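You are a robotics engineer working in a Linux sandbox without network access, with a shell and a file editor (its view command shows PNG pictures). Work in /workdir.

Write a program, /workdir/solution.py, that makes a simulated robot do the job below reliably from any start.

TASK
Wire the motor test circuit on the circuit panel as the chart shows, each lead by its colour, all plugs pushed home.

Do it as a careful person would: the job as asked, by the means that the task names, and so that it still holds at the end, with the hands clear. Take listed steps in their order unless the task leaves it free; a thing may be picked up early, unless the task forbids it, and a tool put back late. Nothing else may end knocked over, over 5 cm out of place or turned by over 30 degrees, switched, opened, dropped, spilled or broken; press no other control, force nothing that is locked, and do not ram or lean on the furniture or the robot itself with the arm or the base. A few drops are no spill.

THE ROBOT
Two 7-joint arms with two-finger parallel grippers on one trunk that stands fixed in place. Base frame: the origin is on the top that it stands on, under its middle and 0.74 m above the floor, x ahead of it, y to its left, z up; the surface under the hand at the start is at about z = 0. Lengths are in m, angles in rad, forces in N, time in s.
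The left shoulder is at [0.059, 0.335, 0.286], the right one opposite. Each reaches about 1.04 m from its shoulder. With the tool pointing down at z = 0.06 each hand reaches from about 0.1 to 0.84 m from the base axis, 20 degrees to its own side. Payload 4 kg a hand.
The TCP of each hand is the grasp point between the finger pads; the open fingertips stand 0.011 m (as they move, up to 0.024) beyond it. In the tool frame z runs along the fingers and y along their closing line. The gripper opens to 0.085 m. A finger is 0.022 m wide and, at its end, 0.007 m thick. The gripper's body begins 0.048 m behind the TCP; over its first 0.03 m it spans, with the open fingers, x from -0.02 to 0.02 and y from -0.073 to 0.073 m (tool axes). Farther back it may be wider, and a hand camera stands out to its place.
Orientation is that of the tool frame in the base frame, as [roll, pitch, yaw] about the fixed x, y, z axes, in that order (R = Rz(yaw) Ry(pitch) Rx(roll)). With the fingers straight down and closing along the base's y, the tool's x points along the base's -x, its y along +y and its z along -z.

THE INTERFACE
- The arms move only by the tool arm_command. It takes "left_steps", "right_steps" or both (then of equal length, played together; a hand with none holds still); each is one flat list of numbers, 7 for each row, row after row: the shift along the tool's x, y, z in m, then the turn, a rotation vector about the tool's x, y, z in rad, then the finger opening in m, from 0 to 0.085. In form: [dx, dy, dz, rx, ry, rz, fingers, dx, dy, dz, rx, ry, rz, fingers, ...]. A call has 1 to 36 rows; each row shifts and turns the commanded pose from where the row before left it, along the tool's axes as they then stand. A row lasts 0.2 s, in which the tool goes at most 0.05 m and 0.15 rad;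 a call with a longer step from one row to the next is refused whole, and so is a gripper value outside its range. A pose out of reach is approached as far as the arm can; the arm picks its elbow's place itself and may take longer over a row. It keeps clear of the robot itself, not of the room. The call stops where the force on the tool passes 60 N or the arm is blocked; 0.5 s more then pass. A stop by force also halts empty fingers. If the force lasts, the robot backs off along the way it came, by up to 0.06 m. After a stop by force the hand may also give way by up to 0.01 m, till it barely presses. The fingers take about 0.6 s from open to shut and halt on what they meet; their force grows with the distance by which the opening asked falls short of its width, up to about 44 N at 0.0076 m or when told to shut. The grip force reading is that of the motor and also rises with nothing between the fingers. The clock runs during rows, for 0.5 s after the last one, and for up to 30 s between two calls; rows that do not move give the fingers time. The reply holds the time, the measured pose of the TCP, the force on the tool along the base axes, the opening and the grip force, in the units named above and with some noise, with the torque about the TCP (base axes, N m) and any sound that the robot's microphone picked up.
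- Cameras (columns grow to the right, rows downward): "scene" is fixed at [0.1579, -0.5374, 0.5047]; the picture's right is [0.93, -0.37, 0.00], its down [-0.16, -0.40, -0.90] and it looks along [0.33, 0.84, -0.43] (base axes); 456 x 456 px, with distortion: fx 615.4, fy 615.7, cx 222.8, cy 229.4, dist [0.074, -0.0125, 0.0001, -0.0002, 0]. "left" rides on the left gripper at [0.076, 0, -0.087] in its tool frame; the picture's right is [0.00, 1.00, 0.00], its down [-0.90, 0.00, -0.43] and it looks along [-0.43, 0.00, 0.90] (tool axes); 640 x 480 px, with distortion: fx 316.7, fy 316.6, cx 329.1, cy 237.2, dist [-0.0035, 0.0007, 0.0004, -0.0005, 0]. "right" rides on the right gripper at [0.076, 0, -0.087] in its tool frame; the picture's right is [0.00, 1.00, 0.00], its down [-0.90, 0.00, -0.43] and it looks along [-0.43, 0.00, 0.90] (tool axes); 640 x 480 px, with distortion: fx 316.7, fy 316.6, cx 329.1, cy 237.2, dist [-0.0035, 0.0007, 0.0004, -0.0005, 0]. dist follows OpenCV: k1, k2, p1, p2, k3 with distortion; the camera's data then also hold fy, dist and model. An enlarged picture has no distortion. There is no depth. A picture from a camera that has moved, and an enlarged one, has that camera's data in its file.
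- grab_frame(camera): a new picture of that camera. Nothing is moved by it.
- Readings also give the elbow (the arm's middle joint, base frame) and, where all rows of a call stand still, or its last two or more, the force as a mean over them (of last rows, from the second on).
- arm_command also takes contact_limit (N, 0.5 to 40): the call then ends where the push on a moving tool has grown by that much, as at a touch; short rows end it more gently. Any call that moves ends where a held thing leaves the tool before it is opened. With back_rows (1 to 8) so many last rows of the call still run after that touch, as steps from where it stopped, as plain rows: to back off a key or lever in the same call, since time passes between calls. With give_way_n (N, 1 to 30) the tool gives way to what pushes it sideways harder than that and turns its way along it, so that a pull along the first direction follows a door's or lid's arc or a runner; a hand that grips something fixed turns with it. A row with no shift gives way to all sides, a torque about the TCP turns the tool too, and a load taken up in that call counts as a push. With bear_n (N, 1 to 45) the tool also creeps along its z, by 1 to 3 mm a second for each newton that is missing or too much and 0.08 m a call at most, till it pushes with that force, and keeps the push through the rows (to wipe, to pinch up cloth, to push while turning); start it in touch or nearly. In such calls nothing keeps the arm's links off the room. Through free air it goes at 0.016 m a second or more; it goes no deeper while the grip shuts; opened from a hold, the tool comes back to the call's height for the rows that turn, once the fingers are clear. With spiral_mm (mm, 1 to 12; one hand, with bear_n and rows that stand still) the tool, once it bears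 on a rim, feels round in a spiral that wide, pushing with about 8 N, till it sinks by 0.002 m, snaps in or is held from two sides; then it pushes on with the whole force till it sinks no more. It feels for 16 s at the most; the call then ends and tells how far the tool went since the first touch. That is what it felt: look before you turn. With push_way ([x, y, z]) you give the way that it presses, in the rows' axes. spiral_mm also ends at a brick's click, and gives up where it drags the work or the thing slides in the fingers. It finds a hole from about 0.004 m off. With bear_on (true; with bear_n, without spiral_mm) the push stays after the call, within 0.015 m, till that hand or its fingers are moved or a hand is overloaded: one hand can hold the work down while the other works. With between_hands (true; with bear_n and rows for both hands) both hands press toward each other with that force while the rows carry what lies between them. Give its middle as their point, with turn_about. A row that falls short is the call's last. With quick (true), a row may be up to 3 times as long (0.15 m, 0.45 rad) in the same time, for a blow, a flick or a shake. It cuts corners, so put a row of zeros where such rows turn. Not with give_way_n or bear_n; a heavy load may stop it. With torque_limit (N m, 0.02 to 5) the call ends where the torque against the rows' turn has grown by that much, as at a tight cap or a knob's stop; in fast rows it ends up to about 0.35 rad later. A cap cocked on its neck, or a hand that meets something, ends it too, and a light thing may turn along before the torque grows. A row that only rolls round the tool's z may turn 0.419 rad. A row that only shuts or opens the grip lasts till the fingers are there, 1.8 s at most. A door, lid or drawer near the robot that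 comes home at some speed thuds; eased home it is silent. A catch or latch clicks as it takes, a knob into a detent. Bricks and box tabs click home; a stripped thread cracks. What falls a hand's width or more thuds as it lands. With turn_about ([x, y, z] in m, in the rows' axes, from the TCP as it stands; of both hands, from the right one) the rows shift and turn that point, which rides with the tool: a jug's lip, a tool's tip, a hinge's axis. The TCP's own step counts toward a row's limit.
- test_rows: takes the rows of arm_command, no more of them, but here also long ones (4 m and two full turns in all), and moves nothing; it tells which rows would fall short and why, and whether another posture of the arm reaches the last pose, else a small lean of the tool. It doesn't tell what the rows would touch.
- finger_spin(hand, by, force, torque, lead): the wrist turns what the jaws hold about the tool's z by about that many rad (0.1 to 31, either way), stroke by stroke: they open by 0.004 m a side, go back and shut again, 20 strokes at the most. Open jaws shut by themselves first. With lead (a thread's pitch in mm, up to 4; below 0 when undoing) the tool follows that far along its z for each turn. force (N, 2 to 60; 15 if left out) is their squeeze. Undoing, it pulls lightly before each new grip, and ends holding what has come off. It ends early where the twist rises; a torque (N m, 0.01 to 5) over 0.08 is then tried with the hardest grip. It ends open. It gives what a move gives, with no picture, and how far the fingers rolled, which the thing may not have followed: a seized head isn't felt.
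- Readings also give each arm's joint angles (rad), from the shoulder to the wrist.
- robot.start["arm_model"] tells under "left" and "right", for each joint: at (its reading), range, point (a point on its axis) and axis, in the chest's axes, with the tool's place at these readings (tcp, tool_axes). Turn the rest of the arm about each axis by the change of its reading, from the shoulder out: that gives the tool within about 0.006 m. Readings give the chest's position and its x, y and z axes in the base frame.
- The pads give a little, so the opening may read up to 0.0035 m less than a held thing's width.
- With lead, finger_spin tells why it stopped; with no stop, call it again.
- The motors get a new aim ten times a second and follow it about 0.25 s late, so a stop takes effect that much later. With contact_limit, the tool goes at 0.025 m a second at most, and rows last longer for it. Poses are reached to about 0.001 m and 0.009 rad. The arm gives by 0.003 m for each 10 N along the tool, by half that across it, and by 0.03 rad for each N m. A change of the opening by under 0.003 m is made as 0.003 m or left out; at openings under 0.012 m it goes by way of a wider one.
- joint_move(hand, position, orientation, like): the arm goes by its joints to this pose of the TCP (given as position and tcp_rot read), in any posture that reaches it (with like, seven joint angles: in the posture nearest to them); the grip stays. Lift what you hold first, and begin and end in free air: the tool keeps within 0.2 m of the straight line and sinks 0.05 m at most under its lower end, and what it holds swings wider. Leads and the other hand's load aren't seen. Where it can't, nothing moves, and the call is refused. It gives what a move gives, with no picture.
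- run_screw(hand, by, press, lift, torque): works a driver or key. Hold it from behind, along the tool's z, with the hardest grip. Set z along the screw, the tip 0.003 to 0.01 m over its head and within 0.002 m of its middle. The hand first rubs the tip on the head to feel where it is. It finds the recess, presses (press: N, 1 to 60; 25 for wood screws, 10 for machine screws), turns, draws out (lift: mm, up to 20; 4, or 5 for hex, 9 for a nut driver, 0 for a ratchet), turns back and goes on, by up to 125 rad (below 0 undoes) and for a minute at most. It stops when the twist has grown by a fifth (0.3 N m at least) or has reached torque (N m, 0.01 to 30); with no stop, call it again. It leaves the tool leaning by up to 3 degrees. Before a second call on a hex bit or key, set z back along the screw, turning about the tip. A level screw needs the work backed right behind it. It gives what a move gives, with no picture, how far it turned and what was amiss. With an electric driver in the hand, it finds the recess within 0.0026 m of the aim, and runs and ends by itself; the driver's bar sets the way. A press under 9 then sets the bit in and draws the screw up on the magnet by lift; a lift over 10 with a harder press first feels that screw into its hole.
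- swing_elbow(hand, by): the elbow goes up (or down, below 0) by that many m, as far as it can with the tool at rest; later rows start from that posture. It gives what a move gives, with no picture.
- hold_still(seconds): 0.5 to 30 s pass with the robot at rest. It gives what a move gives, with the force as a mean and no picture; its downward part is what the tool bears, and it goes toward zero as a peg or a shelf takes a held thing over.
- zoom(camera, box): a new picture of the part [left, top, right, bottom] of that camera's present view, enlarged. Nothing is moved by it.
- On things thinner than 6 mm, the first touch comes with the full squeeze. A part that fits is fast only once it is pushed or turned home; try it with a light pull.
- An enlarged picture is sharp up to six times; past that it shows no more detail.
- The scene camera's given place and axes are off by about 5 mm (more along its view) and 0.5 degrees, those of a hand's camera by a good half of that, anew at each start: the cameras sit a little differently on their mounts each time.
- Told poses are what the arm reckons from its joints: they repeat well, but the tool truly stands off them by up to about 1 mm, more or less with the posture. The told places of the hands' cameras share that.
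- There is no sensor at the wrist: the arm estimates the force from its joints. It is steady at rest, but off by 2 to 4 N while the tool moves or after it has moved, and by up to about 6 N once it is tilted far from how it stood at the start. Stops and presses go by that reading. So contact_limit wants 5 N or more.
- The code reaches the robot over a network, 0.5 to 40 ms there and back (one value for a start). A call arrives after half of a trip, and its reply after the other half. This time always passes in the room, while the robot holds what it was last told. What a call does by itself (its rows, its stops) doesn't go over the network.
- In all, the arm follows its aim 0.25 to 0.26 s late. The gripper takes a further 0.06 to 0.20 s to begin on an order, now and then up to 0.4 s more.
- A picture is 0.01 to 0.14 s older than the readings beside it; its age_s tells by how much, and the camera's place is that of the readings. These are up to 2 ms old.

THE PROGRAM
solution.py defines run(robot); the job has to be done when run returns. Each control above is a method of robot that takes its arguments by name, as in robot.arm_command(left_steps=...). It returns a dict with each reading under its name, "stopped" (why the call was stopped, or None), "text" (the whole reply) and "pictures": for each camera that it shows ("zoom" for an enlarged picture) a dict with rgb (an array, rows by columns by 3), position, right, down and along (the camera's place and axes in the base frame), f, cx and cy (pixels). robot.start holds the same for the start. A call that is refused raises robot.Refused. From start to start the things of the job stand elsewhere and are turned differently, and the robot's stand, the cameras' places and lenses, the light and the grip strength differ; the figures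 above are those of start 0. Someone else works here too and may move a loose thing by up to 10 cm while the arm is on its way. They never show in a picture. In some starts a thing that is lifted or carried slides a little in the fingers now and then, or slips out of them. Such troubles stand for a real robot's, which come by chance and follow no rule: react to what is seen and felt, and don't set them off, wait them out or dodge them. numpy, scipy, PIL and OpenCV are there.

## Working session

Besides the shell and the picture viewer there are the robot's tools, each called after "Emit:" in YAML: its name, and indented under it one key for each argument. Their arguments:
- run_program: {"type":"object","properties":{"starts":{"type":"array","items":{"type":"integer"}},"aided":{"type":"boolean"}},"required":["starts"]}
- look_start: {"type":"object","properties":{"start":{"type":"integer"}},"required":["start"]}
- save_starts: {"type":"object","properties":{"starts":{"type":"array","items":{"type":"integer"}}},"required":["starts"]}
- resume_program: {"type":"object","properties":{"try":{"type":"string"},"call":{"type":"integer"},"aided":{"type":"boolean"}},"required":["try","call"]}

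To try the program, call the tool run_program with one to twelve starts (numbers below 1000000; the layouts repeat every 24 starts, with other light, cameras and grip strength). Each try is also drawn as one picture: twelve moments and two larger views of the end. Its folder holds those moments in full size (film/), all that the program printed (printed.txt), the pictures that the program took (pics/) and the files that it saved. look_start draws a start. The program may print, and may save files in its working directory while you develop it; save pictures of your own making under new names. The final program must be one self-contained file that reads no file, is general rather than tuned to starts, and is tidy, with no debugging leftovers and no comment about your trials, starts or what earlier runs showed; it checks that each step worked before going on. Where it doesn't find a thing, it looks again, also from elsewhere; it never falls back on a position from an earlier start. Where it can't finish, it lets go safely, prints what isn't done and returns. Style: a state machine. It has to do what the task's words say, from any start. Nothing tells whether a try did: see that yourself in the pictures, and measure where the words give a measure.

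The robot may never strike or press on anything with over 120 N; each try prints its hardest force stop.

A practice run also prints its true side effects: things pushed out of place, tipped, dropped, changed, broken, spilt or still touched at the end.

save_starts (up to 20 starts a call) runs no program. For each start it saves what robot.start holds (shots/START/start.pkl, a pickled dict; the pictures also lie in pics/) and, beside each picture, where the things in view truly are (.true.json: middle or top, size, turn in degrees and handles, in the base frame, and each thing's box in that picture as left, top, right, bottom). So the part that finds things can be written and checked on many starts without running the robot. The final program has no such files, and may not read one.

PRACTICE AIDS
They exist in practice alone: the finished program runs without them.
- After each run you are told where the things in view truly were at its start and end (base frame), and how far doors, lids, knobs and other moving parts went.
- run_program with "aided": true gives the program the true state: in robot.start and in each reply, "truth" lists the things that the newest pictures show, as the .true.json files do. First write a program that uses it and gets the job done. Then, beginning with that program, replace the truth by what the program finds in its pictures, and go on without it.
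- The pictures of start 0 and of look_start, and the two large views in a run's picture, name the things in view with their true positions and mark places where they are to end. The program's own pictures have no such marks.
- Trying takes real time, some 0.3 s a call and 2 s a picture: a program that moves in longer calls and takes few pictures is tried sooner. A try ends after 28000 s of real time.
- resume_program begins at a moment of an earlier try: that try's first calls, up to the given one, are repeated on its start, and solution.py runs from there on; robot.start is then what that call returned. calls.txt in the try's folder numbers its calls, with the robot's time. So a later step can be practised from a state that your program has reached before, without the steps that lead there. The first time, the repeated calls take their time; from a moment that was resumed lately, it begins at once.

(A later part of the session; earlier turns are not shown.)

View /workdir/tmp/a.png

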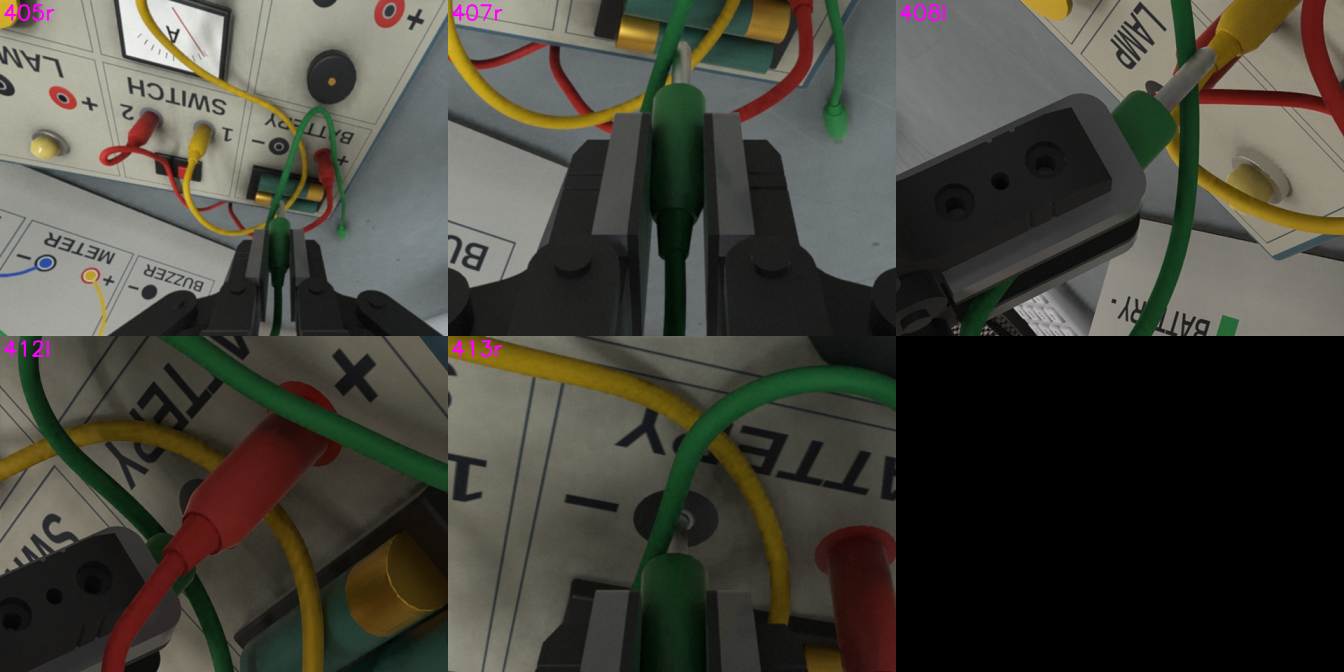

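```bash
cd /workdir; python tmp/rv.py 2 1.0 045:205 467-467 478-479 426-426; sed -n '/^def cord_at_pin/,/^def /p;/^def cord_across/,/^def /p;/^def standing_height/,/^def /p' src/d_plugs.py
```

```text
def standing_height(view, colour, socket):
    """How far an upright plug in a socket is from home and how well it matches; NaN if the place is hidden."""
    aside = unit(np.cross(view.eye - socket, UP))
    heights, shifts = grid(np.arange(-0.002, PIN, MM / 2), np.arange(-2, 2.1, 0.5) * MM).reshape(-1, 3).T[:2]
    matcher = Matcher([view], colour, Plug(socket + MM * UP, -UP), MM)
    if not matcher.parts:
        return np.nan, np.nan
    fronts = socket + np.outer(heights, UP) + np.outer(shifts, aside)
    scores = matcher(fronts, np.tile(-UP, (len(fronts), 1)))[0] - 10 * np.abs(heights)
    return heights[scores.argmax()], scores.max()


def cord_across(views, socket):
def cord_across(views, socket):
    """The level way and the distance from a socket to a cord that lies across it in all these views, or None."""
    ways, distances = np.repeat(LIES[:24], 8, axis=0), np.tile(np.arange(8) * MM, 24)
    beside = np.multiply.outer(MM * np.r_[-13:-8, 9:14], np.cross(ways, UP))
    points = socket + 0.002 * UP + distances[:, None] * ways + beside
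    scores = np.min([[view.sample(view.tint(colour), points).reshape(2, 5, -1).mean(1).min(0) for colour in COLOURS]
                     for view in views], axis=0).max(0)
    return (ways[scores.argmax()], distances[scores.argmax()]) if scores.max() > 0.45 else None


def cord_at_pin(views, plug):
def cord_at_pin(views, plug):
    """The level way and the distance from an upright plug's pin to a cord under its sleeve, or None.

    Arcs of many bends and slopes, low over the panel, are tried in all views.
    """
    turn, distance, height, bend, slope = np.array(list(itertools.product(
        range(24), (0.003, 0.0045, 0.006), np.arange(0.002, 0.009, 0.002), (-70, -35, 0, 35), (-0.4, 0, 0.4)))).T
    ways, along = LIES[turn.astype(int)], np.arange(-14, 15, 2)[:, None, None] * MM
    arcs = (plug.front * (1, 1, 0) + (distance[:, None] + bend[:, None] * along ** 2 / 2) * ways
            + along * np.cross(ways, UP) + (FACE + np.maximum(height[:, None] + slope[:, None] * along, 0.002)) * UP)
    scores = []
    for view in views:
        off_sleeve = segment_distance(view.project(arcs), *view.project(plug.at(np.array([0.001, PLUG_BODY]))))
        seen = view.shows(arcs) & (off_sleeve * view.pixel_size(plug.front) > SLEEVE / 2 + MM)
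        scores.append([(view.sample(view.tint(colour), arcs) * seen).sum(0) / np.maximum(seen.sum(0), 9)
                       for colour in COLOURS])
    scores = np.min(scores, axis=0).max(0)
    return (ways[scores.argmax()], distance[scores.argmax()]) if scores.max() > 0.8 else None


def free_side(view, plug):
```

View /workdir/tmp/a.png

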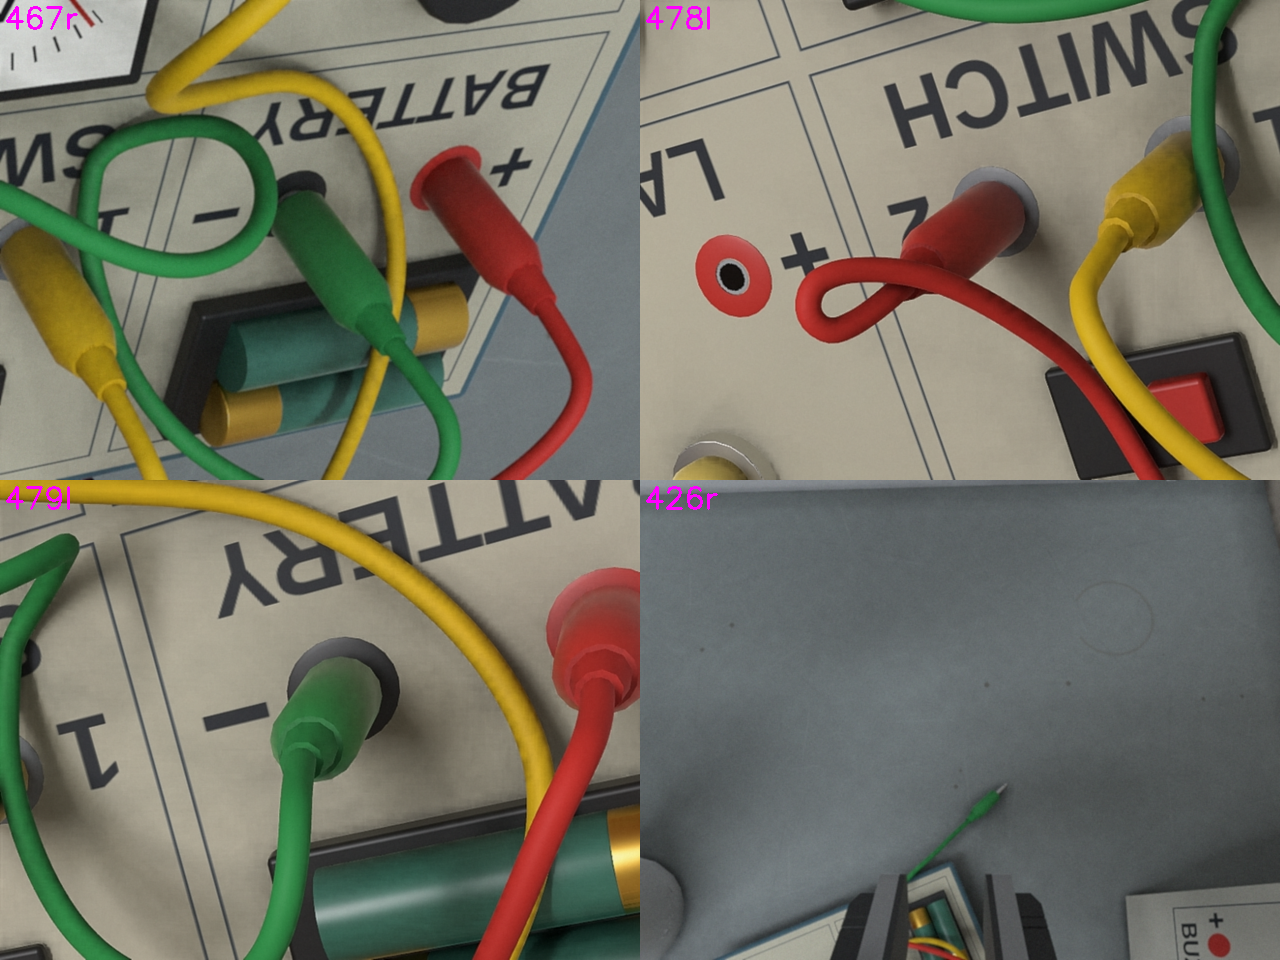

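```bash
cd /workdir; cat src/a_geometry.py src/b_arm.py
```

```text
"""Wire the motor test circuit as the chart shows.

A plug lies flat but has to go in upright, so one hand picks it up by the front of
its sleeve, and the other takes it over from behind and pushes it into its socket.
"""
import contextlib
import functools
import heapq
import itertools
from dataclasses import dataclass, field

import cv2
import numpy as np
from scipy.optimize import least_squares
from scipy.spatial.distance import cdist
from scipy.spatial.transform import Rotation

MM = 0.001
UP = np.array([0.0, 0.0, 1.0])
OTHER = {"left": "right", "right": "left"}

# The panel, in its own axes: x to its right, y to its far edge, z up from the table.
PANEL_HALF = np.array([0.136, 0.099])
FACE = 0.040
PARTS = ("BATTERY", "SWITCH", "LAMP", "BUZZER", "METER", "MOTOR")
SOCKETS = {
    f"{part} {('12' if part == 'SWITCH' else '+-')[pole]}": np.array(
        [0.0861 * (index % 3 - 1) + 0.034 * (pole - 0.5), (0.031, -0.061)[index // 3], FACE])
    for index, part in enumerate(PARTS) for pole in (0, 1)}
COLLAR = 0.0075
# Middle and half size of the part that belongs to each pair of sockets.
PART_PLACES = MM * np.array([(-86, 68, 30, 17), (0, 68, 16, 10), (86, 68, 8, 8),
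                             (-86, -24, 13, 13), (0, -24, 27, 18), (86, -24, 17, 17)])

# The chart is a leaning card with a drawing of the panel; its origin is under its middle.
CHART_WIDTH, CHART_LENGTH, CHART_SLOPE = 0.42, 0.30, np.radians(62)
DRAWING_MIDDLE, DRAWING_SCALE = np.array([-0.0592, 0.1442, 0]), 1.106

PIN, PLUG_BODY, SLEEVE = 0.016, 0.035, 0.011
FINGERTIP = 0.024


class Trouble(Exception):
    """A step did not work."""


# ---------------------------------------------------------------- geometry

def unit(vector):
    return vector / np.linalg.norm(vector, axis=-1, keepdims=True)


def heading(degrees, down=0.0):
    """The direction with this azimuth that points so many degrees downward."""
    a, b = np.radians(degrees), np.radians(down)
    return np.array([np.cos(a) * np.cos(b), np.sin(a) * np.cos(b), -np.sin(b)])


def azimuth(vector):
    return np.degrees(np.arctan2(vector[1], vector[0]))


def angle_between(a, b):
    return np.degrees(np.arccos(np.clip(unit(a) @ unit(b), -1, 1)))


def rotate(vector, axis, degrees):
    return Rotation.from_rotvec(np.radians(degrees) * axis).apply(vector)


def across(vector, axis):
    """The direction at right angles to axis that is nearest to vector."""
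    return unit(vector - axis * (axis @ vector) + 1e-9)


def frame(origin, z, x):
    """The pose at origin with this z axis, and with its x axis as near to x as it can be."""
    z = unit(np.asarray(z, float))
    x = across(x, z)
    pose = np.eye(4)
    pose[:3] = np.column_stack([x, np.cross(z, x), z, origin])
    return pose


def motion(shift=(0, 0, 0), turn=(0, 0, 0)):
    pose = np.eye(4)
    pose[:3, :3] = cv2.Rodrigues(np.asarray(turn, float))[0]
    pose[:3, 3] = shift
    return pose


def on_table(x, y, yaw):
    return motion((x, y, 0), (0, 0, yaw))


def shifted(pose, offset):
    moved = pose.copy()
    moved[:3, 3] += offset
    return moved


def inverse(pose):
    return np.linalg.inv(pose)


def place(pose, points):
    return np.asarray(points) @ pose[:3, :3].T + pose[:3, 3]


def turn_of(matrix):
    return Rotation.from_matrix(matrix).as_rotvec()


def gap(a, b):
    """Distance and angle (rad) between two poses."""
    cosine = (np.trace(a[:3, :3].T @ b[:3, :3]) - 1) / 2
    return np.linalg.norm(a[:3, 3] - b[:3, 3]), np.arccos(np.clip(cosine, -1, 1))


def box_distance(points, boxes):
    """Signed distance from each point to the nearest of the boxes, given as (low, high)."""
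    x, y, z = (np.abs(points[..., axis, None] - boxes[:, :, axis].mean(1)) - np.ptp(boxes[:, :, axis], axis=1) / 2
               for axis in range(3))
    outside = np.sqrt(np.maximum(x, 0) ** 2 + np.maximum(y, 0) ** 2 + np.maximum(z, 0) ** 2)
    return (outside + np.minimum(np.maximum(np.maximum(x, y), z), 0)).min(-1)


def segment_distance(points, a, b):
    share = np.clip((points - a) @ (b - a) / ((b - a) @ (b - a)), 0, 1)
    return np.linalg.norm(points - a - share[..., None] * (b - a), axis=-1)


def box_points(boxes, spacing):
    """Points along the edges of the boxes."""
    found = []
    for low, high in boxes:
        counts = np.ceil((high - low) / spacing).astype(int) + 1
        grid = np.stack(np.meshgrid(*map(np.linspace, low, high, counts)), -1).reshape(-1, 3)
        found.append(grid[(np.isclose(grid, low) | np.isclose(grid, high)).sum(1) >= 2])
    return np.vstack(found)


def tilt_and_yaw(pose):
    """A tool's orientation as a tilt from straight down, and a yaw before that tilt."""
    z = pose[:3, 2]
    axis = np.cross(-UP, z)
    tilt = axis * np.arctan2(np.linalg.norm(axis), -z[2]) / max(np.linalg.norm(axis), 1e-9)
    return tilt, np.radians(azimuth(Rotation.from_rotvec(-tilt).apply(pose[:3, 0])))


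def sweep(start, end, pace=0.04, long_way=False):
    """Poses, one for each row, that lead straight from start to end and ease in and out."""
    (tilt0, yaw0), (tilt1, yaw1) = tilt_and_yaw(start), tilt_and_yaw(end)
    yaw = (yaw1 - yaw0 + np.pi) % (2 * np.pi) - np.pi
    if long_way:
        yaw -= np.copysign(2 * np.pi, yaw)
    rows = max(gap(start, end)[0] / pace, np.hypot(yaw, np.linalg.norm(tilt1 - tilt0)) / 0.125)
    steps = np.r_[0.5, np.ones(int(rows)), 0.5] if rows > 1 else np.ones(1)
    share = (np.cumsum(steps) / steps.sum())[:, None]
    turns = (Rotation.from_rotvec(tilt0 + share * (tilt1 - tilt0))
             * Rotation.from_rotvec((yaw0 + share * yaw) * UP))
    poses = np.tile(np.eye(4), (len(share), 1, 1))
    poses[:, :3, :3] = turns.as_matrix() @ np.diag([1.0, -1.0, -1.0])
    poses[:, :3, 3] = start[:3, 3] + share * (end[:3, 3] - start[:3, 3])
    return list(poses)


def chain(*poses, pace=0.025):
    return [step for a, b in zip(poses, poses[1:]) for step in sweep(a, b, pace)]


def climb(score, start, spread, rounds=12, crowd=120):
    """The parameters near start at which score, a function of many of them at once, is highest."""
    noise = np.random.default_rng(0).standard_normal((rounds, crowd // 2, len(start)))
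    middle, cover = np.array(start, float), np.diag(np.square(spread))
    for draws in noise:
        steps = np.vstack([draws, -draws]) @ np.linalg.cholesky(cover).T
        best = steps[np.argsort(-score(middle + steps))[:crowd // 7]]
        middle = middle + best.mean(0)
        cover = 0.8 * best.T @ best / len(best) + 0.2 * cover
    return middle


# ---------------------------------------------------------------- the robot's body and the room

CAMERA = frame((0.0756, 0, -0.0865), (-0.4304, 0, 0.9026), np.array([0.0, 1.0, 0.0]))
FINGER_BOXES = 4


def gripper_boxes(opening):
    """The gripper in tool axes; the first boxes are the fingers."""
    half, spread = opening / 2 / MM, 0.13 * (opening / MM - 11)
    boxes = [((-x, min(side * (half + inner), side * (half + outer)), back),
              (x, max(side * (half + inner), side * (half + outer)), front))
             for x, inner, outer, back, front in
             ((11, 0, 7, -13.5, 24), (8, 7, 14, -13.5, 18), (14, 0, 30, -35, -13.5))
             for side in (-1, 1)]
    boxes += [((-17, -53 - spread, -50), (17, 53 + spread, -35)),
              ((-17, -63 - spread, -75), (17, 63 + spread, -50)),
              ((-20, -43, -100), (20, 43, -48)), ((-38, -38, -170), (38, 38, -100)),
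              ((-53, -17, -118), (-30, 17, -82)), ((61, -14, -114), (97, 14, -82)),
              ((30, -45, -163), (76, 45, -133))]
    return np.array(boxes) * MM


NARROW = 0.021
HAND_BOXES = gripper_boxes(NARROW)
FINGER_POINTS = box_points(HAND_BOXES[:FINGER_BOXES], 0.011)
HAND_POINTS = box_points(HAND_BOXES[FINGER_BOXES:], 0.045)
# How far each of these points has to stay from the table and the panel.
MARGINS = np.r_[np.full(len(FINGER_POINTS), 0.0005), np.where(HAND_POINTS[:, 2] > -0.02, 0.002, 0.008)]
# The arm's thickness at the points of its skeleton; the elbow and the wrist stand out.
LINK_RADII = MM * np.array([50, 47, 47, 47, 47, 47, 55, 75, 55, 47, 47, 47, 50, 62, 50, 42, 42, 42])
ELBOW = 7
KNOTS = [0, ELBOW, 13, 17]
SKELETON = np.column_stack([np.interp(np.arange(18), KNOTS, knot) for knot in np.eye(4)])


class Arm:
    """The kinematics of one arm."""

    def __init__(self, model, chest):
        self.at = np.array(model["at"])
        self.low, self.high = np.array(model["range"]).T
        self.points = place(chest, model["point"])
        self.axes = unit(np.array(model["axis"]) @ chest[:3, :3].T)
        x, _, z = np.array(model["tool_axes"])
        self.tool = chest @ frame(model["tcp"], z, x)
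        self.skew = np.cross(self.axes[:, None], -np.eye(3))
        self.skew_twice = self.skew @ self.skew

    def forward(self, joints):
        """The tool's pose, and a point on each joint's axis and that axis."""
        change = (joints - self.at)[:, None, None]
        links = np.tile(np.eye(4), (8, 1, 1))
        links[1:, :3, :3] += np.sin(change) * self.skew + (1 - np.cos(change)) * self.skew_twice
        links[1:, :3, 3] = self.points - (links[1:, :3, :3] @ self.points[..., None])[..., 0]
        for index in range(2, 8):
            links[index] = links[index - 1] @ links[index]
        turns = links[:7, :3, :3]
        points = (turns @ self.points[..., None])[..., 0] + links[:7, :3, 3]
        return links[7] @ self.tool, points, (turns @ self.axes[..., None])[..., 0]

    @staticmethod
    def jacobian(tool, points, axes):
        arms = tool[:3, 3] - points
        sway = axes[:, [1, 2, 0]] * arms[:, [2, 0, 1]] - axes[:, [2, 0, 1]] * arms[:, [1, 2, 0]]
        return np.hstack([sway, axes]).T

    def follow(self, joints, poses, strict=True):
        """The last joint angles and the skeletons along these poses; None if the arm can't.

        Unless strict, only the last pose has to be reached.
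        """
        skeletons = []
        tool, points, axes = self.forward(joints)
        margin = min(0.07, (joints - self.low).min() - 0.01, (self.high - joints).min() - 0.01)
        for pose in poses:
            before = joints
            for _ in range(2 + (pose is poses[-1])):
                error = np.concatenate([pose[:3, 3] - tool[:3, 3],
                                        cv2.Rodrigues(pose[:3, :3] @ tool[:3, :3].T)[0].ravel()])
                jacobian = self.jacobian(tool, points, axes)
                joints = joints + jacobian.T @ np.linalg.solve(jacobian @ jacobian.T + 1e-5 * np.eye(6), error)
                tool, points, axes = self.forward(joints)
            if (strict or pose is poses[-1]) and (
                    np.linalg.norm(pose[:3, 3] - tool[:3, 3]) > MM or joints[3] < 0.3
                    or strict and np.abs(joints - before).max() > 0.6
                    or (joints < self.low + margin).any() or (joints > self.high - margin).any()):
                return None
            skeletons.append(self.skeleton(tool, points))
        return joints, np.array(skeletons)

    def swing(self, joints):
        """The skeletons while the elbow goes up as far as it can with the tool at rest."""
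        rest, skeletons = self.forward(joints)[0], []
        for _ in range(40):
            tool, points, axes = self.forward(joints)
            idle = np.linalg.svd(self.jacobian(tool, points, axes))[2][-1]
            rise = np.cross(axes[:3], points[3] - points[:3])[:, 2] @ idle[:3]
            if abs(rise) < 0.012 or not (followed := self.follow(joints + 0.08 * np.sign(rise) * idle, [rest])):
                break
            joints = followed[0]
            if (joints < self.low + 0.1).any() or (joints > self.high - 0.1).any():
                break
            skeletons.append(followed[1][0])
        return np.array(skeletons)

    def unrolled(self, pose):
        """The joint angles that hold the tool at a pose with no link rolled round, or None."""
        wrist = pose[:3, 3] - 0.31 * pose[:3, 2]
        seed = np.array([np.radians(azimuth(wrist - self.points[1])), 0.3, 0, 1.8, 0, 1, 0])
        followed = self.follow(seed, sweep(self.forward(seed)[0], pose), strict=False)
        return followed[0] if followed and self.roll(followed[0]) < 0.9 else None

    @staticmethod
    def is_flipped(joints):
        """Whether the forearm is rolled round so far that the wrist has little range left."""
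        return abs(joints[4]) > (1.6 if joints[5] < 0.1 else 2.45)

    @classmethod
    def roll(cls, joints):
        """How far the upper arm is rolled round or laid back, or the forearm flipped; over 1 it hampers the arm."""
        return max(abs(joints[2]), -1.5 * joints[1], 2 * cls.is_flipped(joints))

    @staticmethod
    def strain(joints):
        """How far these joint angles are from a posture that leaves the arm free to go anywhere."""
        return np.abs(joints - (0, 0.2, 0, 2, 0, 1.1, 0)) @ np.array([0, 2, 1, 0.3, 0.4, 0.6, 0])

    @staticmethod
    def skeleton(tool, points):
        """Points along the links, from the shoulder to the gripper's flange."""
        return SKELETON @ np.array([points[1], points[3], points[5], tool[:3, 3] - 0.15 * tool[:3, 2]])

    def within_reach(self, poses):
        wrists = poses[..., :3, 3] - 0.31 * poses[..., :3, 2]
        return np.abs(np.linalg.norm(wrists - self.points[1], axis=-1) - 0.488) < 0.232


@dataclass
class Stance:
    """How an arm stands."""
    hand: str
    joints: np.ndarray
    pose: np.ndarray
    skeleton: np.ndarray

    def screens(self):
        """The arm's links as boxes that hide things from a camera."""
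        knots = self.skeleton[KNOTS]
        return [(frame(a, b - a, UP), np.array([[[-0.045, -0.045, 0], [0.045, 0.045, np.linalg.norm(b - a)]]]))
                for a, b in zip(knots, knots[1:])]


PANEL_BOX = np.array([[[*-PANEL_HALF, -0.1], [*PANEL_HALF, FACE]]])
# The parts on the panel as middle, half size and height; three boxes stand for the round motor.
PART_BOXES = np.array([[(x - a, y - b, 0), (x + a, y + b, FACE + height)] for x, y, a, b, height in MM * np.array(
    [(-86, 68, 31, 17, 15), (0, 68, 16, 10, 10), (86, 68, 9, 9, 16), (-86, -24, 13, 13, 8.5), (0, -24, 27, 18, 6),
     (86, -24, 17, 9, 11.5), (86, -24, 9, 17, 11.5), (86, -24, 13.5, 13.5, 11.5)])])
CHART_FACE = motion(turn=(CHART_SLOPE, 0, 0))
PANEL_FACE = motion(FACE * UP)


@dataclass
class Room:
    """What is known of the things that the robot has to keep clear of."""
    panel: np.ndarray = None
    chart: np.ndarray = None
    labels: list = None
    walls: dict = field(default_factory=dict)

    def socket(self, name):
        return place(self.panel, SOCKETS[name])

    def screens(self):
        """The panel and the chart as boxes that hide things from a camera."""
        boxes = ((self.panel, np.eye(4), PANEL_BOX - 0.002 * UP),
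                 (self.chart, CHART_FACE, np.array([[[-0.21, 0, -0.01], [0.21, CHART_LENGTH, -0.002]]])))
        return [(pose @ face, box) for pose, face, box in boxes if pose is not None]

    def wall_distance(self, name, points):
        normal, offset = self.walls[name]
        return offset - points @ normal

    def ground_distance(self, points):
        """Distance to the table and the panel."""
        distance = points[..., 2]
        if self.panel is not None and distance.min() < 0.14:
            local = place(inverse(self.panel), points)
            distance = np.minimum(distance, box_distance(local, PANEL_BOX))
            distance = np.minimum(distance, box_distance(local, PART_BOXES) - 0.0015)
        return distance

    def chart_distance(self, points):
        local = place(inverse(self.chart @ CHART_FACE), points)
        above = points[..., 2] - CHART_LENGTH * np.sin(CHART_SLOPE)
        return np.max([local[..., 2], np.abs(local[..., 0]) - CHART_WIDTH / 2, above], axis=0)

    def side_distance(self, points):
        """Distance to the robot's mast, the chart, the walls and the shelf on the back wall."""
        distances = [segment_distance(points, np.zeros(3), np.array([-0.13, 0, 1.0])) - 0.06]
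        distances += [self.wall_distance(name, points) for name in self.walls]
        if self.chart is not None:
            distances.append(self.chart_distance(points))
        if len(self.walls) == 2:
            beyond = np.array([self.wall_distance("back", points) - 0.33, 0.655 - points[..., 2],
                               0.54 - self.wall_distance("left", points)])
            distances.append(np.linalg.norm(np.maximum(beyond, 0), axis=0) + np.minimum(beyond.max(0), 0))
        return np.min(distances, axis=0)
```

```bash
cd /workdir; cat src/e_rig.py
```

```text
# ---------------------------------------------------------------- moving

def too_near(free):
    """Whether a path with these clearances ends too near to something, or gets nearer to it than it began."""
    return free[-1] < 0 or free.min() < min(free[0] - MM, 0)


class Rig:
    """The robot's controls, with checks, and paths that keep clear of the room."""

    def __init__(self, robot, room):
        self.robot, self.room, self.reading = robot, room, robot.start
        x, _, z = np.array(self.reading["chest axes"])
        chest = frame(self.reading["chest position"], z, x)
        self.arms = {hand: Arm(self.reading["arm_model"][hand], chest) for hand in OTHER}
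        self.opening = {hand: min(self.width(hand), 0.085) for hand in OTHER}
        self.mount = {hand: CAMERA for hand in OTHER}
        self.caution = 0.02
        self.heard = set()

    def pose(self, hand):
        pose = motion(self.reading[f"{hand}_position"])
        pose[:3, :3] = Rotation.from_euler("xyz", self.reading[f"{hand}_tcp_rot"]).as_matrix()
        return pose

    def width(self, hand):
        return self.reading[f"{hand}_gripper_width"]

    def force(self, hand):
        return np.array(self.reading[f"{hand}_force"])

    def stance(self, hand):
        joints = np.array(self.reading[f"{hand}_joint angles"])
        tool, points, _ = self.arms[hand].forward(joints)
        return Stance(hand, joints, self.pose(hand), Arm.skeleton(tool, points))

    def command(self, hand, steps, **options):
        """Play rows of six numbers with the hand's opening; gives the reason of a stop."""
        for first in range(0, len(steps), 36):
            rows = [float(v) for step in steps[first:first + 36] for v in (*step, self.opening[hand])]
            try:
                self.reading = self.robot.arm_command(**{f"{hand}_steps": rows}, **options)
            except self.robot.Refused as refusal:
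                raise Trouble(f"the {hand} hand's move was refused: {refusal}") from refusal
            self.heard.update(word for line in self.reading["text"].splitlines() if line.startswith("heard")
                              for word in ("snap", "pop") if word in line)
            if self.reading["stopped"]:
                return self.reading["stopped"]
        return None

    def play(self, hand, poses, **options):
        """Lead the tool through these poses; gives the reason of a stop."""
        chain = [self.pose(hand), *poses, poses[-1]]
        steps = [inverse(a) @ b for a, b in zip(chain, chain[1:])]
        return self.command(hand, [(*s[:3, 3], *turn_of(s[:3, :3])) for s in steps], **options)

    def paced(self, hand, poses):
        """A path with more poses where a joint would have to turn so fast that the elbow takes another way."""
        joints, path = self.stance(hand).joints, [self.pose(hand)]
        for pose in poses:
            before, joints = joints, (self.arms[hand].follow(joints, [pose], strict=False) or [joints])[0]
            step, count = inverse(path[-1]) @ pose, int(np.abs(joints - before).max() / 0.165) + 1
            path += [path[-1] @ motion(share * step[:3, 3], share * turn_of(step[:3, :3]))
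                     for share in np.arange(1, count + 1) / count]
        return path[1:]

    def sure_part(self, hand, poses):
        """How many of these poses can be played before the elbow, which picks its own way, could meet a wall."""
        stance = self.stance(hand)
        if not (followed := self.arms[hand].follow(stance.joints, poses, strict=False)):
            return len(poses)
        elbows = np.vstack([stance.skeleton[ELBOW], followed[1][:, ELBOW]])
        doubt = np.minimum(0.2 * np.cumsum(np.linalg.norm(np.diff(elbows, axis=0), axis=1)), 0.035)
        free = self.room.side_distance(elbows) - LINK_RADII[ELBOW]
        return int(np.logical_and.accumulate(free[1:] - doubt > min(0.004, free[0] - 0.004)).sum())

    def move(self, hand, poses, **options):
        """Play a path that has to be followed to its end, in parts where the elbow has little room."""
        poses = self.paced(hand, poses)
        while poses:
            if not (count := self.sure_part(hand, poses)):
                self.raise_elbow(hand)
                poses[:1] = sweep(self.pose(hand), poses[0])
                if not (count := self.sure_part(hand, poses)):
                    raise Trouble(f"the {hand} elbow has no room")
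            self.arrive(hand, poses[:count], **options)
            poses = poses[count:]

    def arrive(self, hand, poses, **options):
        """Play a path and check that the hand got to its end; a blocked arm goes back a little."""
        path = [self.pose(hand), *poses]
        stopped = self.play(hand, poses, **options)
        misses = [gap(self.pose(hand), pose) @ np.array([1, 0.2]) for pose in path]
        if stopped and "blocked" in stopped:
            self.play(hand, chain(self.pose(hand), *path[max(np.argmin(misses) - 1, 0)::-1][:4]))
            self.caution = min(self.caution + 0.008, 0.05)
        elif not stopped and 0.004 < misses[-1] < 0.03:
            stopped = self.play(hand, poses[-1:], **options)
        distance, angle = gap(self.pose(hand), poses[-1])
        if stopped or distance > 0.006 or angle > 0.05:
            raise Trouble(f"the {hand} hand did not arrive ({stopped or 'it fell short'})")

    def attempt(self, hand, poses):
        """Play a path that may be given up on the way; tells whether the hand got to its end."""
        try:
            self.move(hand, poses)
        except Trouble:
            return False
        return True

    def line(self, hand, target, pace=0.04, **options):
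        self.move(hand, sweep(self.pose(hand), target, pace), **options)

    def trim(self, hand, target):
        """Take out what is left of the way to a pose that has to be exact."""
        distance, angle = gap(self.pose(hand), target)
        if distance > 0.5 * MM or angle > 0.008:
            self.line(hand, target, 0.01)

    def go(self, hand, target):
        """Travel through free air, from above if there is room, so as not to catch a cord from below.

        Tells whether there was a way.
        """
        for rise in (0.05, 0, 0.05, 0):
            above, other = shifted(target, rise * UP), self.stance(OTHER[hand])
            found, descent = self.route(self.stance(hand), above, other), chain(above, target, pace=0.02)
            if found and self.trace(found[1], descent, other):
                self.move(hand, found[0] + descent)
                return True
            if not rise:
                self.raise_elbow(hand)
        return False

    def grip(self, hand, opening):
        self.opening[hand] = opening
        self.command(hand, [np.zeros(6)] * 2)

    def unrolling(self, stance, pose=None):
        """A pose, by default just over the present one, and its joint angles with no link rolled round.

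        None unless the arm is free to swing there.
        """
        arm, other = self.arms[stance.hand], self.stance(OTHER[stance.hand])
        pose = shifted(stance.pose, 0.04 * UP) if pose is None else pose
        if (joints := arm.unrolled(pose)) is None:
            return None
        way = [arm.forward(each)[:2] for each in np.linspace(stance.joints, joints, 24)]
        tools, skeletons = np.array([tool for tool, _ in way]), np.array([arm.skeleton(*each) for each in way])
        places, ends = tools[:, :3, 3], tools[[0, -1], :3, 3]
        if segment_distance(places, *ends).max() > 0.185 or places[:, 2].min() < ends[:, 2].min() - 0.04:
            return None
        if too_near(self.clearance(tools, other, 0.13)) or too_near(self.link_clearance(skeletons, other)):
            return None
        return pose, joints

    def unroll(self, hand, anywhere=False):
        """Swing an empty hand's arm back by its joints if a link has rolled round toward its stops.

        With anywhere, the hand may go to a resting place for that.
        """
        stance = self.stance(hand)
        if Arm.roll(stance.joints) < 1 or not self.opening[hand]:
            return
        anywhere, poses = anywhere and Arm.roll(stance.joints) > 1.3, [None]
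        if anywhere:
            poses += sorted(self.resting_places(hand), key=lambda pose: gap(stance.pose, pose) @ np.array([1, 0.1]))
        for pose, joints in filter(None, (self.unrolling(stance, each) for each in poses)):
            with contextlib.suppress(self.robot.Refused):
                self.reading = self.robot.joint_move(
                    hand=hand, position=pose[:3, 3].tolist(), like=joints.tolist(),
                    orientation=Rotation.from_matrix(pose[:3, :3]).as_euler("xyz").tolist())
                return
        found = anywhere and self.way_out(hand, self.pose(OTHER[hand])[:3, 3],
                                          lambda end: Arm.roll(end.joints) < 1 or self.unrolling(end), 600)
        if found and self.attempt(hand, found[0]):
            self.unroll(hand)

    def raise_elbow(self, hand):
        """Undo the elbow's drift to the side, as far as there is room."""
        self.unroll(hand)
        stance = self.stance(hand)
        skeletons = self.arms[hand].swing(stance.joints)
        if len(skeletons):
            free = self.link_clearance(np.concatenate([stance.skeleton[None], skeletons]), self.stance(OTHER[hand]))
            free = free[1:] > min(free[0] - MM, 0.022)
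            rise = skeletons[np.logical_and.accumulate(free), ELBOW, 2] - stance.skeleton[ELBOW, 2]
            if len(rise) and rise[-1] > 0.012:
                with contextlib.suppress(self.robot.Refused):
                    self.reading = self.robot.swing_elbow(hand=hand, by=float(rise[-1]))

    def jaws(self, hand):
        """A gripper's boxes as its fingers stand; open ones are drawn a little thicker."""
        boxes = gripper_boxes(self.width(hand) + 0.003)
        inner = gripper_boxes(self.width(hand) - 0.002)[:FINGER_BOXES]
        return np.vstack([boxes, inner]) if self.opening[hand] else boxes

    def screens(self, hand, pose):
        """All that can hide a thing from a hand's camera when its tool has this pose."""
        other = self.stance(OTHER[hand])
        return [(pose, self.jaws(hand)), (other.pose, self.jaws(other.hand)), *other.screens(), *self.room.screens()]

    def camera(self, hand):
        pose = self.pose(hand)
        return Camera(pose @ self.mount[hand], self.screens(hand, pose))

    def look(self, hand, points=None, margin=0.0):
        """A picture from a hand's camera, enlarged to the part that shows these points."""
        box, camera = np.array([0, 0, 640, 480]), self.camera(hand)
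        if points is not None:
            pixels, reach = camera.project(points), margin / camera.pixel_size(points)[:, None]
            low, high = np.clip([(pixels - reach).min(0), (pixels + reach).max(0)], 0, box[2:])
            size = box[2:] * max(((high - low) / box[2:]).max(), 1 / 6)
            low = np.clip((low + high - size) / 2, 0, box[2:] - size)
            box = np.r_[low, low + size]
        reply = self.robot.zoom(camera=hand, box=[int(round(edge)) for edge in box])
        return View(reply["pictures"]["zoom"], self.pose(hand), self.mount[hand], camera.screens)

    def take_view(self, hand, points, sight, distance, top=None):
        """Bring a hand's camera to where it shows most of the points, seen about along sight.

        With top, a direction, the picture's top should lie that way. Tells whether it got there.
        """
        middle, stance, other = points.mean(0), self.stance(hand), self.stance(OTHER[hand])
        ways = frame(middle, sight, heading(0))[:3, :3]
        options = []
        for (side, off), scale, spin in itertools.product(
                [(0, 0), *itertools.product(range(0, 360, 60), (15, 30))], (1, 0.85, 1.2), range(0, 360, 30)):
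            along = ways @ heading(side, off - 90)
            camera = frame(middle - scale * distance * along, along, ways @ heading(spin))
            pose = camera @ motion(turn=(-0.28, 0, 0)) @ inverse(CAMERA)
            way, turn = gap(stance.pose, pose)
            cost = off / 60 + abs(scale - 1) + way + 0.15 * turn
            options.append((cost + (0 if top is None else angle_between(pose[:3, 0], top) / 60), pose))
        costs, poses = map(np.array, zip(*options))
        fit = self.arms[hand].within_reach(poses)
        fit[fit] = self.clearance(poses[fit], other, 0.11) > 0 if fit.any() else False
        queue, rolling = sorted((cost, index, False) for index, cost in enumerate(costs) if fit[index]), set()
        for _ in range(400):
            if not queue:
                break
            cost, index, rated = heapq.heappop(queue)
            if not rated:
                shown = Camera(poses[index] @ CAMERA, self.screens(hand, poses[index])).shows(points).mean()
                if shown > 0.4:
                    heapq.heappush(queue, (cost + 6 * (1 - shown), index, True))
            elif found := self.route(stance, poses[index], other):
                if Arm.roll(found[1].joints) < max(Arm.roll(stance.joints), 1.3) or index in rolling:
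                    return self.attempt(hand, found[0])
                rolling.add(index)
                heapq.heappush(queue, (cost + 0.5, index, True))
        return False

    def resting_places(self, hand):
        """Free poses for an idle hand, with its tool pointing about down."""
        side = self.arms[hand].points[1][1]
        poses = np.array([
            frame((x, side * share, z), heading(0, 90 - tilt), heading(yaw, 1))
            for x, share, z, tilt, yaw in itertools.product(
                (0.2, 0.28, 0.36, 0.44, 0.52), (0.4, 0.8, 1.0, 1.3, 1.6), (0.22, 0.32, 0.42), (-15, 0),
                range(0, 360, 90))])
        poses = poses[self.arms[hand].within_reach(poses)]
        return poses[self.clearance(poses, self.stance(OTHER[hand]), 0.11) > 0]

    def way_out(self, hand, point, suits=bool, tries=120):
        """The path that takes an idle hand well away from a point to a stance that suits, and that stance; or None."""
        stance, other = self.stance(hand), self.stance(OTHER[hand])
        for pose in sorted(self.resting_places(hand), key=lambda pose: gap(stance.pose, pose) @ np.array([0.2, 0.03])
                           - min(np.linalg.norm((pose[:3, 3] - point) * (1, 1, 0.4)), 0.45))[:tries]:
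            if (found := self.route(stance, pose, other)) and suits(found[1]):
                return found
        return None

    def make_room(self, hand, point):
        """Take an idle hand away from a point."""
        if found := self.way_out(hand, point) or self.wriggle(hand) and self.way_out(hand, point):
            self.attempt(hand, found[0])

    def wriggle(self, hand):
        """Bring an arm out of a corner to an easy posture, by small shifts and turns; tells whether it did."""
        other, order, seen = self.stance(OTHER[hand]), itertools.count(1), set()
        queue = [(0, 0, [], self.stance(hand))]
        while queue and len(seen) < 2500:
            _, _, path, start = heapq.heappop(queue)
            if Arm.strain(start.joints) < 1:
                return bool(path) and self.attempt(hand, path)
            for way in np.vstack([np.eye(3), -np.eye(3)]):
                turn = motion(turn=0.3 * way @ start.pose[:3, :3])
                for target in (shifted(start.pose, 0.05 * way), start.pose @ turn):
                    key = tuple(np.round(target[:3, [0, 2, 3]] / (0.5, 0.25, 0.04)).ravel())
                    steps = sweep(start.pose, target, 0.03)
                    if key not in seen and (end := self.trace(start, steps, other, 0.1)):
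                        seen.add(key)
                        cost = Arm.strain(end.joints) + 0.01 * len(path + steps)
                        heapq.heappush(queue, (cost, next(order), path + steps, end))
        return False

    def rise(self, hand):
        """Lift a hand straight up out of the reach of cords, if there is room."""
        stance = self.stance(hand)
        path = sweep(stance.pose, shifted(stance.pose, (0.23 - stance.pose[2, 3]) * UP), 0.025)
        if stance.pose[2, 3] < 0.22 and self.trace(stance, path, self.stance(OTHER[hand])):
            self.play(hand, path)

    def duck(self, hand):
        """Lower a hand whose arm stands close under the shelf, and draw it in."""
        stance, other = self.stance(hand), self.stance(OTHER[hand])
        if self.link_clearance(stance.skeleton[None], None) < 0:
            for back in (0.08, 0.05, 0.11):
                path = sweep(stance.pose, shifted(stance.pose, (-back, 0, min(0.21 - stance.pose[2, 3], -0.02))), 0.02)
                if self.trace(stance, path, other):
                    self.play(hand, path)
                    return

    def back_off(self, hand):
        """Draw a hand back from whatever it is near, and up."""
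        for _ in range(2):
            stance, other = self.stance(hand), self.stance(OTHER[hand])
            back, height = -stance.pose[:3, 2], stance.pose[2, 3]
            if height > 0.145 and np.linalg.norm(stance.pose[:3, 3] - other.pose[:3, 3]) > 0.12:
                return
            rise = max(0.16 - height, 0.04)
            for shift in (rise * back, rise * UP, rise * UP + 0.05 * heading(0), rise * UP - 0.05 * heading(0)):
                poses = sweep(stance.pose, shifted(stance.pose, shift), 0.02)
                if self.trace(stance, poses, other):
                    self.play(hand, poses)
                    break

    def clearance(self, poses, other, floor):
        """For each pose, how far the gripper is from coming too near anything.

        It has to stay floor above the table; with no floor it may all but touch the
        table, the panel and the other gripper.
        """
        poses = np.array(poses)
        points = np.vstack([FINGER_POINTS, HAND_POINTS]) @ poses[:, :3, :3].transpose(0, 2, 1)
        points += poses[:, None, :3, 3]
        free = np.minimum(self.room.side_distance(points) - np.minimum(MARGINS + 0.008, 0.014),
                          self.room.ground_distance(points) - MARGINS)
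        for arm in self.arms.values():
            free = np.minimum(free, segment_distance(points, arm.points[1] * (1, 1, 0), arm.points[1]) - 0.08)
        if floor:
            free = np.minimum(free, points[..., 2] - floor)
        free = free.min(1)
        if other is not None:
            near = np.linalg.norm(poses[:, None, :3, 3] - other.skeleton, axis=-1).min(1) < 0.36
            if near.any():
                points = points[near]
                links = cdist(points.reshape(-1, 3), other.skeleton) - LINK_RADII - 0.015
                body = box_distance(place(inverse(other.pose), points), HAND_BOXES[FINGER_BOXES:])
                free[near] = np.min([free[near], links.reshape(len(points), -1).min(1),
                                     body.min(1) - (0.02 if floor else 0.002)], axis=0)
        return free

    def link_clearance(self, skeletons, other):
        """For each skeleton, how far the arm is from coming too near anything."""
        links = skeletons[:, 2:]
        free = np.minimum(self.room.side_distance(links), self.room.ground_distance(links)) - self.caution
        if other is not None:
            reach = np.linalg.norm(links[:, :, None] - other.skeleton, axis=-1) - LINK_RADII
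            body = box_distance(place(inverse(other.pose), links), HAND_BOXES)
            free = np.min([free, reach.min(-1) - 0.015, body - 0.012], axis=0)
        return (free - LINK_RADII[2:]).min(1)

    def trace(self, stance, poses, other, floor=None):
        """How the arm stands after these poses, or None if it can't follow them safely."""
        arm = self.arms[stance.hand]
        if not arm.within_reach(np.array(poses[1:] or poses)).all():
            return None
        if too_near(self.clearance([stance.pose, *poses], other, floor)):
            return None
        if not (followed := arm.follow(stance.joints, poses)):
            return None
        joints, skeletons = followed
        if arm.is_flipped(joints) and not arm.is_flipped(stance.joints):
            return None
        if too_near(self.link_clearance(np.concatenate([stance.skeleton[None], skeletons]), other)):
            return None
        return Stance(stance.hand, joints, poses[-1], skeletons[-1])

    def route(self, stance, target, other, leash=None):
        """A path through free air and the stance at its end, or None.

        With a leash, a point and a length, the tool stays so near to that point.
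        """
        start = stance.pose
        floor = min(0.11, start[2, 3] - 0.05, target[2, 3] - 0.05)
        if not self.arms[stance.hand].within_reach(target) or self.clearance([target], other, floor) < 0:
            return None
        outward = unit((start[:3, 3] + target[:3, 3] - 2 * self.arms[stance.hand].points[1]) * (1, 1, 0))
        aside = unit(self.arms[stance.hand].points[1] * (0, 1, 0))
        detours = (0 * UP, 0.08 * UP, 0.05 * UP + 0.08 * outward, 0.05 * UP - 0.08 * outward,
                   0.05 * UP - 0.1 * aside, 0.05 * UP + 0.1 * aside)
        for long_way in (False, True):
            rough = sweep(start, target, 0.04, long_way)[::-3][::-1]
            ending = self.arms[stance.hand].follow(stance.joints, rough, strict=False)
            if not ending or self.link_clearance(ending[1][-1:], other) < -0.005:
                continue
            for detour in detours:
                poses = sweep(start, target, 0.032 if detour.any() else 0.04, long_way)
                if detour.any():
                    bulge = np.minimum(1.3 * np.sin(np.linspace(0, np.pi, len(poses) + 1)[1:]), 1)
                    poses = [shifted(pose, share * detour) for pose, share in zip(poses, bulge)]
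                places = np.array([start, *poses])[:, :3, 3]
                if np.linalg.norm(np.diff(places, axis=0), axis=1).max() > 0.049:
                    continue
                if leash:
                    reach = np.linalg.norm(places - leash[0], axis=1)
                    if reach.max() > max(leash[1], reach[0], reach[-1]) + MM:
                        continue
                if end := self.trace(stance, poses, other, floor):
                    return poses, end
        return None
```

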